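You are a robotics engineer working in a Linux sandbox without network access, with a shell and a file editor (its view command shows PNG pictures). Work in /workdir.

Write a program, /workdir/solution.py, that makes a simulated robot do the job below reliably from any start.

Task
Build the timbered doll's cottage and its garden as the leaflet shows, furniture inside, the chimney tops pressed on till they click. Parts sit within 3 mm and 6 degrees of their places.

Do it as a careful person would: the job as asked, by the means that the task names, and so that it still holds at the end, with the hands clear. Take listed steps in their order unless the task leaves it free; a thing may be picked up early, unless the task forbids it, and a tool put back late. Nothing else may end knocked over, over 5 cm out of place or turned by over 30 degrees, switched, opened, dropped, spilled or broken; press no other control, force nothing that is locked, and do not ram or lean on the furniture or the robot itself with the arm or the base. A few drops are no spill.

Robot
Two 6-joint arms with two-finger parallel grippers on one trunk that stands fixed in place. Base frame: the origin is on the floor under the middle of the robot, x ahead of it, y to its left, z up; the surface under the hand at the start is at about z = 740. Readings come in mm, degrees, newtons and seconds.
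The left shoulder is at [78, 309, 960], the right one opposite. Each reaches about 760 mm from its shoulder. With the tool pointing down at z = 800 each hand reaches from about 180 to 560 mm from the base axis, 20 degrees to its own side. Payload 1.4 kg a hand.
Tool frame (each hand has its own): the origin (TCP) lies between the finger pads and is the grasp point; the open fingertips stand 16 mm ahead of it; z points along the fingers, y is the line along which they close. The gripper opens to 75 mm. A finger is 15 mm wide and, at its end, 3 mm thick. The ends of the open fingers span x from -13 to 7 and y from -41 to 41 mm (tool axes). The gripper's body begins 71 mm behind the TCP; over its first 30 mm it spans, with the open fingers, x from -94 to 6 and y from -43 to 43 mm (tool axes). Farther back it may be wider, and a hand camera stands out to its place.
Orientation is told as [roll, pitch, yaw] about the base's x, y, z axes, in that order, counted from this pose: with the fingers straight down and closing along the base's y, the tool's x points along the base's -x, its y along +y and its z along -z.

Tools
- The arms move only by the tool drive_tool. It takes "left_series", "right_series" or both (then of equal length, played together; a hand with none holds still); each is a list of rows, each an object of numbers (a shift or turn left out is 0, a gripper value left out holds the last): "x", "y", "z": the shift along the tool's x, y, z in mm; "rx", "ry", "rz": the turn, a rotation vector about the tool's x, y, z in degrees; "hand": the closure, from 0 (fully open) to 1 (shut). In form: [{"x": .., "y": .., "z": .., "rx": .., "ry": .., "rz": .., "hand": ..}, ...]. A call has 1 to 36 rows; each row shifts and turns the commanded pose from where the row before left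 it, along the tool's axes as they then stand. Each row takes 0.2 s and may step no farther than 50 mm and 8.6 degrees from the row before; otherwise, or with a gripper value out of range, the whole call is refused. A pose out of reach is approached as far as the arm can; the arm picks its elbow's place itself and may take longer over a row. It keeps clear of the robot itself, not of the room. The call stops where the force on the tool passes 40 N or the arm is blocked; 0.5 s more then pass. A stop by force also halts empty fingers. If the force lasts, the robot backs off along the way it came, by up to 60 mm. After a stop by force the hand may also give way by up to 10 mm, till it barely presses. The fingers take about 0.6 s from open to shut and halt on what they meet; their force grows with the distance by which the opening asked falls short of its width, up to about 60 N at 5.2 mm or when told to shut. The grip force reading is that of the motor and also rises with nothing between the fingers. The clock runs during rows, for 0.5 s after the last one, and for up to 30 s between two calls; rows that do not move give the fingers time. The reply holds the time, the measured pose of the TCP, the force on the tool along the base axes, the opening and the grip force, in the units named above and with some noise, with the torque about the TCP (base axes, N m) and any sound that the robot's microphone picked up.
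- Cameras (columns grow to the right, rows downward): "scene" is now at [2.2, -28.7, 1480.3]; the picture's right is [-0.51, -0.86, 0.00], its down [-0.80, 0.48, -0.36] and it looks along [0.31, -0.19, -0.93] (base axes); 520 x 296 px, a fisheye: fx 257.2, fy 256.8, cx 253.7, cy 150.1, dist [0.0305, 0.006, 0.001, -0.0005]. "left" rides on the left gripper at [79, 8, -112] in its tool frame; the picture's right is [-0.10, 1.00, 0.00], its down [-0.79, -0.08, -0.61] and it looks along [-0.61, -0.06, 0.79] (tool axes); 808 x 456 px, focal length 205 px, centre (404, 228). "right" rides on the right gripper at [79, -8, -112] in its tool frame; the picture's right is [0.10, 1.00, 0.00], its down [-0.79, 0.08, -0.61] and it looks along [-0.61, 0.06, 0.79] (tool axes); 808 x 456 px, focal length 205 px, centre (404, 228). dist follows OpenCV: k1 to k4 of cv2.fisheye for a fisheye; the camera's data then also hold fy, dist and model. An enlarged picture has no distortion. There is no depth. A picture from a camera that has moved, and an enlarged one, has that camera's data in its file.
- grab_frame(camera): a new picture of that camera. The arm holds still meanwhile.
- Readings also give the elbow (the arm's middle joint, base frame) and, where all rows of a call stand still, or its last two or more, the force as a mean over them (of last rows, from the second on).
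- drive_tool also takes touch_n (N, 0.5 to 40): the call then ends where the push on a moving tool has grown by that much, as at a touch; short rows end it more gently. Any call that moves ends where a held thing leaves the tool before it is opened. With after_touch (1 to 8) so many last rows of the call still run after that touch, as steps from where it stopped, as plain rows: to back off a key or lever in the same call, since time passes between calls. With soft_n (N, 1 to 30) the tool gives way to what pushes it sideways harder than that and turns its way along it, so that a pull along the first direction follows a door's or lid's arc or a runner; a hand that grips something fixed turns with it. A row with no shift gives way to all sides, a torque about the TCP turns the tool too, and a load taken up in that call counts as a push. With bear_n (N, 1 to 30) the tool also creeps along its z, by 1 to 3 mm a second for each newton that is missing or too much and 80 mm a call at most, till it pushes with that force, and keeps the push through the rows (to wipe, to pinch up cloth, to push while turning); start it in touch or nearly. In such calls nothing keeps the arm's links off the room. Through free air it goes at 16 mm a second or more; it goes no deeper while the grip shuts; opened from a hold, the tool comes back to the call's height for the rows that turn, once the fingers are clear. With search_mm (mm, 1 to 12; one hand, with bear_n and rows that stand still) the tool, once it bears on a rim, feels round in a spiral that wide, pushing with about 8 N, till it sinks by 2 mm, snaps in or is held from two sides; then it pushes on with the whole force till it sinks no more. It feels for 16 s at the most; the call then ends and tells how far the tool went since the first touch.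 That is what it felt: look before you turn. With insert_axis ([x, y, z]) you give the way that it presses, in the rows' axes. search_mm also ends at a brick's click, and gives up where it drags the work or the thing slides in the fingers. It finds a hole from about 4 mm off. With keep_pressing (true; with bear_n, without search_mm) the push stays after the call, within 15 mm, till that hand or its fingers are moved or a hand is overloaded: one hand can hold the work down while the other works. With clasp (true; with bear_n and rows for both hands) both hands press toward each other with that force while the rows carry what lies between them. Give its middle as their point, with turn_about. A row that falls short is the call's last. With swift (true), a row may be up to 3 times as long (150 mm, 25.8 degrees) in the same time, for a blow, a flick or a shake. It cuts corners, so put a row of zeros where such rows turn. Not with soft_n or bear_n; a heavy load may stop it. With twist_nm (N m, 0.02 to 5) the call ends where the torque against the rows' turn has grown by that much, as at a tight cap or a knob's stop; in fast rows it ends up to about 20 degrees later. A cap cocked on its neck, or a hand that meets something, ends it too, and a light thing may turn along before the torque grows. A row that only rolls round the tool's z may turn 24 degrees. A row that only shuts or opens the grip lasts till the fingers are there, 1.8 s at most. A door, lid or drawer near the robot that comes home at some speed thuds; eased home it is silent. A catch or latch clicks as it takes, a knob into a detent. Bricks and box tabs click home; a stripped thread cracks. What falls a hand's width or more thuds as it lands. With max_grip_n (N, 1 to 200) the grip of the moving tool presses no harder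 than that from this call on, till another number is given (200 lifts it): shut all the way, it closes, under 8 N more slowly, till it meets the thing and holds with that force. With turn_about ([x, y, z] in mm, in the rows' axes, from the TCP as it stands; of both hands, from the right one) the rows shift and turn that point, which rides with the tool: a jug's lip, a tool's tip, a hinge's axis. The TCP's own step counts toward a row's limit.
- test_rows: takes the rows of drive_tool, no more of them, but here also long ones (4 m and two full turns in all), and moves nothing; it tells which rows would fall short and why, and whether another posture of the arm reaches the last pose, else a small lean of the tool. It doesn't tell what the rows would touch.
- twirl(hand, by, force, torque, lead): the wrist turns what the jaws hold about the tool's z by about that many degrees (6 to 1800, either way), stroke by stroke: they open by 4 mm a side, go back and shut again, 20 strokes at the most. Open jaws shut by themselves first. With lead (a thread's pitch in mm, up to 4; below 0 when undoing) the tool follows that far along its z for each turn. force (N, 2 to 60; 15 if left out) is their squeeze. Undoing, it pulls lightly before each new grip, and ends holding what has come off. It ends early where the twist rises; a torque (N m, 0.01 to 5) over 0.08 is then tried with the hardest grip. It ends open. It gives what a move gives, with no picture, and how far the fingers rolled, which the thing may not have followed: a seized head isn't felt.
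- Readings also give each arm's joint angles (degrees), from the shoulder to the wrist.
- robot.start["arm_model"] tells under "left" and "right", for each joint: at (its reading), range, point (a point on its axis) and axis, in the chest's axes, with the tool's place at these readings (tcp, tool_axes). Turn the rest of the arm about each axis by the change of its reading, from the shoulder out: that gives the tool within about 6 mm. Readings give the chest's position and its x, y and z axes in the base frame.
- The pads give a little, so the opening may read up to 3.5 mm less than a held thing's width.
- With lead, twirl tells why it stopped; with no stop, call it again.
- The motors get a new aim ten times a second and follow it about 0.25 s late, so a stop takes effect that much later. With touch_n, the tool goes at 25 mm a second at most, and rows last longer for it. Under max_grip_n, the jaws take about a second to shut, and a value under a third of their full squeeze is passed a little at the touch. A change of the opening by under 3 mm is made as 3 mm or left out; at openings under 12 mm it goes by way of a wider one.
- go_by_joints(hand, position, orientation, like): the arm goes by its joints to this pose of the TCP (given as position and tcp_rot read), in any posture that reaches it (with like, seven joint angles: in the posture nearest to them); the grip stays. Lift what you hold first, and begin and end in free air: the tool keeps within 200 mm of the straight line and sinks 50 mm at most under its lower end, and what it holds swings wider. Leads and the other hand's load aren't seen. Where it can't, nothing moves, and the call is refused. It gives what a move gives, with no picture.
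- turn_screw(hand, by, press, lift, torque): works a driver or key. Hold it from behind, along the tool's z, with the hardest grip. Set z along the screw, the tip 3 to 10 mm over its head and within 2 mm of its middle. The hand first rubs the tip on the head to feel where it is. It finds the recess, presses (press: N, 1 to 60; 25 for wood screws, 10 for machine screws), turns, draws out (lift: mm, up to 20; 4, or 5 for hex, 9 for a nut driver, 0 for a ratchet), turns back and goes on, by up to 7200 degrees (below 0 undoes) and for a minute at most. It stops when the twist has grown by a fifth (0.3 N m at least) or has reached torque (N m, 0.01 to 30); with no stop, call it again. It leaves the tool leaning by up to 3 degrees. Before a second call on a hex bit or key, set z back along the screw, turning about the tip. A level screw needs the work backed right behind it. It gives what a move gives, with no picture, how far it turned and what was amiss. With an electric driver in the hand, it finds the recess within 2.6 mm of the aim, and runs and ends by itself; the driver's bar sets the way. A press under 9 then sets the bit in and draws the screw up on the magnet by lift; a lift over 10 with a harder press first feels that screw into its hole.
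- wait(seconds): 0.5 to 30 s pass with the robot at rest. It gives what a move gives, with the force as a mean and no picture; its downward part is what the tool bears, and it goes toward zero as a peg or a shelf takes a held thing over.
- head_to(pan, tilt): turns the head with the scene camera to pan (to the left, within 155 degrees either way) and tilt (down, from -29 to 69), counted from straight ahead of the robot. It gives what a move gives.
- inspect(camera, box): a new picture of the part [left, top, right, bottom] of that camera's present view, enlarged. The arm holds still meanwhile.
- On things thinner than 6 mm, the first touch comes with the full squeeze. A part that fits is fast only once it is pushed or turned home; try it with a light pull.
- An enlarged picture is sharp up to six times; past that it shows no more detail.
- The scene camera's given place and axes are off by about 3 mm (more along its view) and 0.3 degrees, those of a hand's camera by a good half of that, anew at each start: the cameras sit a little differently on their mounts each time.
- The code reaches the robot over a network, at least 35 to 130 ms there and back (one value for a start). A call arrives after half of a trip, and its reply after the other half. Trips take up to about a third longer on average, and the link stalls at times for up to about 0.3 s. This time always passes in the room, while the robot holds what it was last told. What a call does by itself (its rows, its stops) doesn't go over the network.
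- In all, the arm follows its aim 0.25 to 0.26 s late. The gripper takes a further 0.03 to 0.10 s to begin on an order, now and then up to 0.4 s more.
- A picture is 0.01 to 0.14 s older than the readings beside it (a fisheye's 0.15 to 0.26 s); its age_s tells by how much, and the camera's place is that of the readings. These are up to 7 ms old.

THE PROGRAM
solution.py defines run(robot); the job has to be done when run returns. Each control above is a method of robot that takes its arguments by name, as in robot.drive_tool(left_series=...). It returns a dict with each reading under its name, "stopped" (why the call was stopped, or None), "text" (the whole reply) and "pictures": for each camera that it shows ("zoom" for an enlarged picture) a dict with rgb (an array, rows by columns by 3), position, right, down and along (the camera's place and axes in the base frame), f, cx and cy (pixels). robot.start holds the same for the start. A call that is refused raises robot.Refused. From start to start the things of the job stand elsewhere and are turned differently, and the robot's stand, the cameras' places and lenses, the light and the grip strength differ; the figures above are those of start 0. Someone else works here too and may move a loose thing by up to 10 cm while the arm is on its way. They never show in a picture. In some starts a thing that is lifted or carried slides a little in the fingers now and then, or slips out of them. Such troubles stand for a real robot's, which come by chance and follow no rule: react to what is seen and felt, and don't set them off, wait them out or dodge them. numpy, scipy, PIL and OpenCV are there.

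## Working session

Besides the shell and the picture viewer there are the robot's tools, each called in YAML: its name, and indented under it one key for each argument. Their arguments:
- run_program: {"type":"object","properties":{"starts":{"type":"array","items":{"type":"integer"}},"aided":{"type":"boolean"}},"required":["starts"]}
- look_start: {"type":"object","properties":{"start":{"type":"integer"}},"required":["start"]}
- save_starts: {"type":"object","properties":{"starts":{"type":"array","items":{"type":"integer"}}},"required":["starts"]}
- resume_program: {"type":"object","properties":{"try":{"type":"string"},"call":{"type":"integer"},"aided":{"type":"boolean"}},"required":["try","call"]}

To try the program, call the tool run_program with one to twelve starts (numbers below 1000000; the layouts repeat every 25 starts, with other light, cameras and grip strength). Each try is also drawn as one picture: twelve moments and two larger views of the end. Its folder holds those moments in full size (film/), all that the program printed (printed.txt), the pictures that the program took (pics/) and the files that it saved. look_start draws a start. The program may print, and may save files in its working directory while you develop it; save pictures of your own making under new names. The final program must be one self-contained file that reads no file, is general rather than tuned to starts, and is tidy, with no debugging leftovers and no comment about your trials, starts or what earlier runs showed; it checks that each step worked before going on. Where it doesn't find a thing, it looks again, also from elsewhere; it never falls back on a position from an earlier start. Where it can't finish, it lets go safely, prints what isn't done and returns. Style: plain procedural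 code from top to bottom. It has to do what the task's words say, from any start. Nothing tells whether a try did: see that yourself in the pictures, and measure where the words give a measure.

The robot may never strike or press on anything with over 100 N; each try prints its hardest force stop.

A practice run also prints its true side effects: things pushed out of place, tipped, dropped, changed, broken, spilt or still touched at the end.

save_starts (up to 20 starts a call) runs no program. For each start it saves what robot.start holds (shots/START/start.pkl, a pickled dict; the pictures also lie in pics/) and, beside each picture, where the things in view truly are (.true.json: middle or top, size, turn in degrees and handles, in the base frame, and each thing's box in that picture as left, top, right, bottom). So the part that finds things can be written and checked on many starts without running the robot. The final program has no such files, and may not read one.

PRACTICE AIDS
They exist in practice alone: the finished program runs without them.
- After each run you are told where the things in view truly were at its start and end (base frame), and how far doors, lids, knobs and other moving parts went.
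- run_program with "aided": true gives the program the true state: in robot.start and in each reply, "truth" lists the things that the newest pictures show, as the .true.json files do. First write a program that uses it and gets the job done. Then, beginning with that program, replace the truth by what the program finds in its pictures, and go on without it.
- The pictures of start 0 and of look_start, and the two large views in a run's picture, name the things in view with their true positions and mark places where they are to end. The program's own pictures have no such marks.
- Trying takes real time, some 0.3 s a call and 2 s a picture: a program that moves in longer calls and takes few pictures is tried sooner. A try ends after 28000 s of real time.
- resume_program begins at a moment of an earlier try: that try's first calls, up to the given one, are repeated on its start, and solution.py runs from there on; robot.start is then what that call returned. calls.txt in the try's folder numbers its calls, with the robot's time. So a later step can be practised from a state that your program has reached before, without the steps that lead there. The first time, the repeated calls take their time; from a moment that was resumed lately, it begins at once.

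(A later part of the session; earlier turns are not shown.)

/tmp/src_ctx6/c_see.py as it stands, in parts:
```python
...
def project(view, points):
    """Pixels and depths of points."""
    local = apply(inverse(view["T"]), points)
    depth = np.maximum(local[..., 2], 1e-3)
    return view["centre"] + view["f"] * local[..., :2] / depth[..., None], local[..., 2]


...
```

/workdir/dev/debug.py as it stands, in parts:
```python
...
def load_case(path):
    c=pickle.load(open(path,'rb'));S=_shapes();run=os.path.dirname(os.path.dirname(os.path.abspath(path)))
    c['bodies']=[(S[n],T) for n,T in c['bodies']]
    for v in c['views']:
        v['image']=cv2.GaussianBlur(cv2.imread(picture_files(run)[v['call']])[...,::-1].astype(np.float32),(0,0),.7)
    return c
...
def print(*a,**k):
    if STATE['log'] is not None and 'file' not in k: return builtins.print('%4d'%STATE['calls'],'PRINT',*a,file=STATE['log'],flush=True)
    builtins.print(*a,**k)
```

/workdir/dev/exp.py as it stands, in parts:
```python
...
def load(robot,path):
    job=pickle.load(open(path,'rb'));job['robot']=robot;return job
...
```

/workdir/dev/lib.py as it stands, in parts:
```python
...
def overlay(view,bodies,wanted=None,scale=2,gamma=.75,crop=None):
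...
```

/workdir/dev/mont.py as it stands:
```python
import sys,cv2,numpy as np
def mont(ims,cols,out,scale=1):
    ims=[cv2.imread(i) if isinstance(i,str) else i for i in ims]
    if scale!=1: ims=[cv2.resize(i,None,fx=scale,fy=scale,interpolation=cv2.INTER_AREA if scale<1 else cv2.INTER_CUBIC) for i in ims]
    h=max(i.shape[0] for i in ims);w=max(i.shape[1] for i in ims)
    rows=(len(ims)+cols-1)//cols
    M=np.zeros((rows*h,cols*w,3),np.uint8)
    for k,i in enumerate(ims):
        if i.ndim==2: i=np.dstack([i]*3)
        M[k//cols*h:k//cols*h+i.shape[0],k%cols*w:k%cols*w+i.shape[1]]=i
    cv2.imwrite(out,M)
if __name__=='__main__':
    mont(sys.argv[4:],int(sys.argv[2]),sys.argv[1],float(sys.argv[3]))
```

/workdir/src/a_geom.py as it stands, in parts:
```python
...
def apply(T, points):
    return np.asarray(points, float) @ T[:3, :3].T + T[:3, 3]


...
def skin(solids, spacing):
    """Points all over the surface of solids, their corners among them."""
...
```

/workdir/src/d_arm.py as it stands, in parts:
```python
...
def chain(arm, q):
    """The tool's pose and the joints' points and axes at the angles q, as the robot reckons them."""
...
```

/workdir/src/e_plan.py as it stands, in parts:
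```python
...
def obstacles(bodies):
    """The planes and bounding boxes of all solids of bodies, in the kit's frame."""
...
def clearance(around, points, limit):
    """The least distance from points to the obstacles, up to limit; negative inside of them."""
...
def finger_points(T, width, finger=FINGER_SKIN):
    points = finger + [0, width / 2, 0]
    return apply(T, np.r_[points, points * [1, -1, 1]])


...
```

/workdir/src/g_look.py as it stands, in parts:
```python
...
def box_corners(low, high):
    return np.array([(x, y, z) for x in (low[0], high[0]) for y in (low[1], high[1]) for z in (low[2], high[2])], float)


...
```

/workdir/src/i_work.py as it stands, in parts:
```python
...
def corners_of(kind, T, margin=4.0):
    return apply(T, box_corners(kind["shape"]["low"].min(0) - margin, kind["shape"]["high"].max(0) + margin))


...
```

```bash
cd /workdir && p(){ awk -v a=$2 -v b=$3 '$1>=a && $1<=b && $2!="LOOK"' runs/038_start$1/moves.txt | cut -c1-200; }; p 5 412 415; p 8 460 460; p 8 1238 1238; p 14 123 125; p 1 1017 1018; cat > dev/t.py <<'E'
from lib import *
import re
for s,calls in ((5,[414]),(8,[460,1238,1254]),(14,[123,124,125]),(1,[1017,1018])):
    job=pickle.load(open(sorted(glob.glob('runs/038_start%d/job*.pkl'%s),key=lambda f:int(f.split('job')[-1][:-4]))[1],'rb'))
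    for l in open('runs/038_start%d/moves.txt'%s):
        w=l.split()
        if int(w[0]) in calls and w[1]!='LOOK':
            q=np.array(re.search(r' q \[(.*?)\]',l)[1].split(),float);dq=np.array(re.search(r'dq \[(.*?)\]',l)[1].split(),float);arm=job['arms'][w[2]];T=chain(arm,q)[0];W=float(w[-1]);O=obstacles([(TRUNK,np.eye(4))])
            cam=apply(T,box_corners((76,-18,-128),(96,2,-108)))
            print(s,w[0],T[:3,3].round(),'z',T[:3,2],'x',T[:3,0],'fingers %.1f palm %.1f cam %.1f'%(clearance(O,finger_points(T,W,FINGER_HULL),50),clearance(O,apply(T,skin(PALM[:3],8)),50),clearance(O,cam,50)),cam.mean(0).round())
E
python3 dev/t.py
```

```text
413 751.5 right 7 [-200.4   187.74   46.72] q [  65.2    47.14   78.53   54.79   68.6  -102.42] dq [ 0.24  1.12 -0.12 -0.26 -0.42  0.63] lag [-3.55 -0.45 -7.85] F [0.2 0.  1.9] w 16.0
414 752.8 right 6 [-203.45  188.69   40.03] q [  65.64   47.92   78.72   53.9    68.6  -101.47] dq [ 0.78  1.83  1.46 -2.9  -0.55  0.99] lag [ -8.27   0.25 -19.44] F [-0.2 -0.9  0.7] w 16.0
460 842.3 right 23 [-213.79 -280.54   82.37] q [-20.18  -4.41 144.17  35.52  91.     2.9 ] dq [-2.37 -1.76  4.26 -2.07 -0.25 -0.95] lag [-18.05  -0.53  -9.32] F [1.4 0.1 0.5] w 14.2
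1238 2428.4 right 6 [-242.09 -130.33   31.55] q [ 18.73   8.1  149.94  24.31  64.96 -44.17] dq [ 1.56  1.9   0.96 -2.73 -0.63  1.67] lag [-6.38  5.22 -7.45] F [ 0.3 -0.5  1. ] w 44.8
123 227.3 right 7 [-259.64  112.4    39.82] q [ 56.15  34.28 109.19  42.51  76.69  44.4 ] dq [ 0.09 -7.03 -0.68  3.33 -0.73 -0.03] lag [ 3.14  9.05 41.38] F [ 1.4  0.  -1.5] w 17.6
124 228.6 right 39 [-260.12  111.92   41.37] q [ 56.18  34.01 109.22  42.81  76.71  44.4 ] dq [-37.74   1.94 -15.21  -1.67   2.04  66.83] lag [292.04 -80.94  44.16] F [-0.1  0.3 -1.9] w 17.6
125 229.7 right 46 [-260.12  112.01   41.45] q [ 56.19  34.   109.22  42.82  76.7   44.41] dq [-37.75   1.95 -15.2   -1.67   2.04  66.82] lag [292.04 -81.03  44.07] F [ 0.7  0.5 -1.8] w 17.6
1017 1909.3 left 7 [-277.39  -28.14   32.98] q [ 54.8   22.61 123.79  15.4   93.6   19.23] dq [-0.14  1.31  0.2  -1.34 -0.17 -0.44] lag [ 0.56  0.25 -7.33] F [-0.8  2.   0.8] w 21.2
1018 1910.1 left 6 [-277.41  -28.15   32.98] q [ 54.8   22.61 123.79  15.4   93.61  19.29] dq [-0.31  5.73 -0.   -5.95 -0.24 -0.63] lag [  5.14  -4.49 -28.86] F [0.6 0.3 0.3] w 21.2
5 414 [229. 123. 794.] z [-0.34  0.14 -0.93] x [ 0.91 -0.2  -0.36] fingers 14.1 palm 35.2 cam 50.0 [349.  97. 874.]
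8 460 [ 228. -363.  832.] z [ 0.07 -0.04 -1.  ] x [-0.92  0.39 -0.08] fingers 50.0 palm 50.0 cam 25.0 [ 138. -331.  942.]
8 1238 [ 201. -207.  780.] z [-0.17  0.39 -0.91] x [-0.49 -0.83 -0.27] fingers 7.4 palm 12.0 cam 15.6 [ 186. -328.  862.]
8 1254 [ 202. -205.  786.] z [-0.16  0.39 -0.91] x [-0.48 -0.83 -0.27] fingers 8.8 palm 15.6 cam 19.7 [ 186. -326.  867.]
14 123 [175.  -6. 793.] z [-0.25  0.04 -0.97] x [-0.95 -0.2   0.23] fingers 4.5 palm 21.7 cam 50.0 [123. -36. 926.]
14 124 [174.  -7. 794.] z [-0.25  0.04 -0.97] x [-0.95 -0.2   0.24] fingers 4.1 palm 22.5 cam 50.0 [123. -37. 928.]
14 125 [174.  -7. 794.] z [-0.25  0.04 -0.97] x [-0.95 -0.2   0.24] fingers 4.0 palm 22.5 cam 50.0 [123. -37. 928.]
1 1017 [254.  18. 791.] z [ 0.23 -0.22 -0.95] x [-0.78  0.54 -0.31] fingers 50.0 palm 49.6 cam 21.2 [155.  83. 876.]
1 1018 [254.  18. 791.] z [ 0.23 -0.22 -0.95] x [-0.78  0.54 -0.31] fingers 50.0 palm 49.6 cam 21.2 [155.  83. 876.]
```

```bash
cd /workdir && awk '/SAVED chimney/{p=1} p' runs/038_start8/log.txt | grep -v "SAVED held" | cut -c1-170 | head -48
```

```text
 675 SAVED chimney clock 1222 real 955 cpu 181
 680    patch 273 [-204.59 -178.91    0.  ]
 681        pot 428 397 q 2.05 shown 0.94 found 0.67 [-194.46 -171.58    6.4 ] [0.05 1.   0.04]
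 681        pot 428 358 q 1.86 shown 0.95 found 0.45 [-205.69 -181.13    7.29] [ 0.05 -1.   -0.04]
 681    found pot [-194.46 -171.58    6.4 ] [0.05 1.   0.04] -50
 681 pot take right w15.0 tilt 3 lean 0 total 14.5 at [-194. -172.    6.] then table tilt 9 lean 0 cost 0.0 sunk None
 686    last look 0.65 [ 0.11  0.3  -0.07] [ 0.09 -0.17 -0.07]
 688    close_on [-0.03 -1.32  0.75] [-0.04 -0.04  0.03]
 689    close_on [-0.76 -1.01  1.65] [-0.18  0.05 -0.18]
 690    close_on [ 0.77 -0.31  0.33] [-0.12 -0.11 -0.17]
 691    grip 14.0 15 58.8
 692 pot table  tilt 6 lean 0 cost 0.4 sunk None
 697    searched in hand 0.40 -> 0.20 (np.float64(24.421231163626423), np.float64(6.50440293211799))
 697    held 0.40 ['0.77'] [-1.    0.69 -1.01] [ 0.03 -0.03  0.02] sd [1.   0.4  1.36]
 703 pot take left w12.0 tilt 12 lean 0 total 6.8 at [-143.  134.    6.] then goal tilt 80 lean 0 cost 3.6 sunk 7
 709    last look 0.44 [-0.25 -2.19  0.13] [-1.12  0.43 -2.03]
 711    close_on [3.06 1.12 0.25] [-0.1   0.35  0.48]
 712    close_on [ 0.58 -1.33 -0.14] [-0.56  0.    0.41]
 713    grip 10.8 12 59.2
 714 pot table  tilt 12 lean 0 cost 0.5 sunk None
 720    searched in hand 0.16 -> 0.36 (np.float64(26.766981445880937), np.float64(22.97311917470057))
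 720    held 0.36 ['0.93'] [ -0.66   9.38 -25.09] [-21.36   8.95   2.45] sd [0.34 0.69 1.85]
 720 pot hand  
 720    MISHAP advance no clear way for the left arm
 721 pot hand  
 730    searched in hand 0.08 -> 0.17 (np.float64(26.981242421595617), np.float64(34.794927214472835))
 730    held 0.17 ['0.89', '0.92'] [-10.61  23.99   9.9 ] [-31.87  -5.7  -12.75] sd [0.23 0.28 0.21]
 730    MISHAP advance the pot cannot be made out in the hand
 730 pot hand  
 740    searched in hand 0.06 -> 0.05 (np.float64(38.12715569378875), np.float64(17.878424824995978))
 740    held 0.06 ['0.67', '0.00'] [-0.66 -0.19 -0.34] [-0.04  0.14  0.17] sd [0.59 1.9  0.29]
 740    MISHAP advance the pot cannot be made out in the hand
 740 pot hand  
 750    searched in hand 0.05 -> 0.02 (np.float64(22.28646309816894), np.float64(20.5540771393724))
 750    held 0.05 ['0.00', '0.00'] [ 0.   -0.07 -0.2 ] [0.09 0.04 0.06] sd [0.42 1.66 0.25]
 750    MISHAP advance the pot cannot be made out in the hand
 750 pot hand  
 760    searched in hand 0.02 -> 0.05 (np.float64(41.743824000360675), np.float64(17.299796591496193))
 760    held 0.02 ['0.97', '0.38'] [ 0.38  0.25 -0.44] [-0.03 -0.04 -0.05] sd [0.48 0.44 0.61]
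 760    MISHAP advance the pot cannot be made out in the hand
 760 pot hand  
 770    searched in hand 0.07 -> 0.07 (np.float64(35.38728812883001), np.float64(27.77147923501775))
 770    held 0.07 ['0.72', '1.00'] [ 1.17  0.45 -0.61] [-0.06  0.01  0.03] sd [0.23 0.33 0.3 ]
 770    MISHAP advance the pot cannot be made out in the hand
 770 pot hand  
 780    searched in hand 0.06 -> 0.21 (np.float64(26.814973566275565), np.float64(33.67126457609485))
 780    held 0.21 ['0.89', '0.70'] [-6.94 21.81 14.02] [-32.1   -0.79 -10.24] sd [0.2  0.24 0.19]
 780    MISHAP advance the pot cannot be made out in the hand
```

```bash
cd /workdir && cat dev/case.py | head -20; python3 dev/case.py runs/038_start8 0697,0709,0720,0730 0.62 3
```

```text
from lib import *
# case.py run pattern [scale cols full]
fs=sorted(f for pat in sys.argv[2].split(',') for f in glob.glob('/workdir/runs/%s/dbg/*%s*.pkl'%(sys.argv[1],pat)));ims=[]
for f in fs:
    c=load_case(f)
    for im in case_picture(c,full=len(sys.argv)>5):
        cv2.putText(im,os.path.basename(f)[:-4],(5,20),0,.7,(0,0,255),2);ims.append(im)
mont(ims,int(sys.argv[4]) if len(sys.argv)>4 else 2,'/workdir/v/a.png',float(sys.argv[3]) if len(sys.argv)>3 else 1)Traceback (most recent call last):
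  File "/workdir/dev/case.py", line 8, in <module>
    mont(ims,int(sys.argv[4]) if len(sys.argv)>4 else 2,'/workdir/v/a.png',float(sys.argv[3]) if len(sys.argv)>3 else 1)
    ~~~~^^^^^^^^^^^^^^^^^^^^^^^^^^^^^^^^^^^^^^^^^^^^^^^^^^^^^^^^^^^^^^^^^^^^^^^^^^^^^^^^^^^^^^^^^^^^^^^^^^^^^^^^^^^^^^^^
  File "/workdir/dev/mont.py", line 5, in mont
    h=max(i.shape[0] for i in ims);w=max(i.shape[1] for i in ims)
ValueError: max() iterable argument is empty
```

View /workdir/v/a.png

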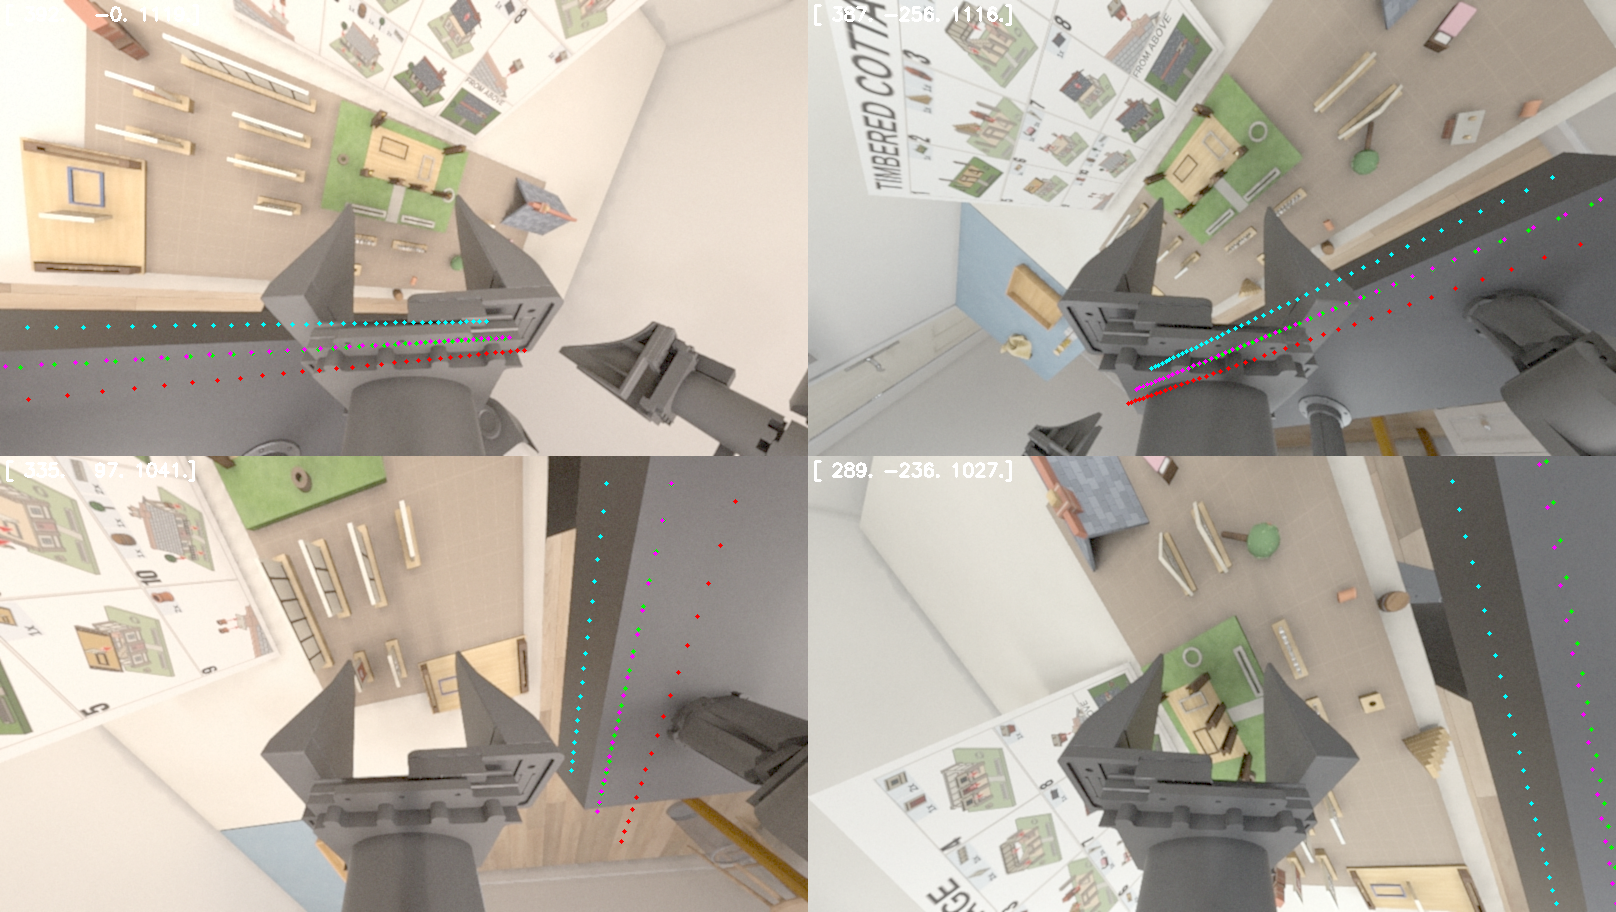

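```bash
cd /workdir && cat > dev/case.py <<'E'
from lib import *
# case.py RUN pats [size cols margin_mm full]  -> v/a.png, crops around the part
a=sys.argv+[None]*6;run=a[1].replace('runs/','');size=int(a[3] or 300);cols=int(a[4] or 4);margin=float(a[5] or 14)
fs=sorted(f for pat in a[2].split(',') for f in glob.glob('/workdir/runs/%s/dbg/*%s*.pkl'%(run,pat)));ims=[]
for f in fs:
    c=load_case(f);B=c['bodies']+[(KINDS[c['kind']]['shape'],c['T'])]
    for v in c['views']:
        p=project(v,corners_of(KINDS[c['kind']],c['T'],margin))[0].clip(0,v['size']);r=max(np.ptp(p,axis=0).max()/2,20);m=(p.min(0)+p.max(0))/2;s=size/2/r
        im=overlay(v,B,None if a[6] else [len(B)-1],scale=s);im=cv2.getRectSubPix(cv2.copyMakeBorder(im,size,size,size,size,0),(size,size),tuple(float(u) for u in m*s+size))
        cv2.putText(im,os.path.basename(f)[:-4],(3,14),0,.45,(0,0,255),1);ims.append(im)
mont(ims,min(cols,len(ims)),'/workdir/v/a.png',1)
E
rm v/a.png; python3 dev/case.py 038_start8 0697,0703,0709,0720,0730,0740 300 4 22
```

```text
(no output)
```

View /workdir/v/a.png

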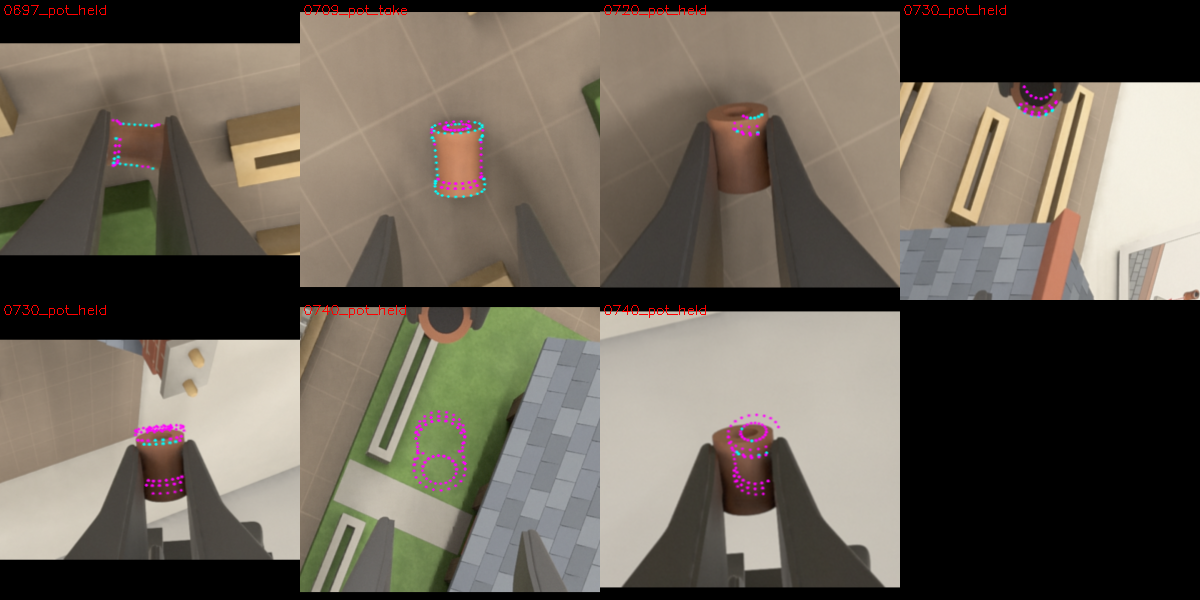

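```bash
cd /workdir; wc -l src/*.py; ls dev runs | head -120
```

```text
   171 src/a_geom.py
   243 src/b_kit.py
   233 src/c_see.py
   168 src/d_arm.py
   148 src/e_plan.py
   354 src/e_route.py
   139 src/f_move.py
   178 src/g_look.py
   336 src/h_find.py
   366 src/i_work.py
   116 src/y_run.py
  2452 total
dev:
D.pkl
OFF.pkl
P.pkl
Pf.pkl
V5d.pkl
__pycache__
batch.py
build.py
case.py
debug.py
ed.py
exp.py
explore.py
f1.py
f2.py
f3.py
f4.py
f5.py
f6.py
f7.py
f8.py
f9.py
fitmodel.py
go.sh
kin.py
lib.py
looks.py
mini.py
mont.py
plot.py
pmodel.py
refit.py
show.py
t.py
t2.py
world.py
x1.py
x2.py

runs:
002_start1
003_start1
004_start1
005_start1
006_start0
006_start2
006_start8
007_start5
008_start5
009_start5
010_start5
011_start5
012_start0
012_start10
012_start3
012_start5
013_start5
014_start5
015_start5
016_start5
017_start5
018_start5
019_start5
020_start5
021_start1
021_start11
021_start13
021_start16
021_start2
021_start8
022_start5
023_start5
024_start5
025_start5
026_start5
027_start5
028_start5
029_start5
030_start5
031_start5
032_start5
033_start0
033_start1
033_start13
033_start5
034_start0
034_start1
034_start10
034_start14
034_start3
034_start5
035_start1
036_start14
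037_start14
038_start0
038_start1
038_start12
038_start14
038_start5
038_start8
```

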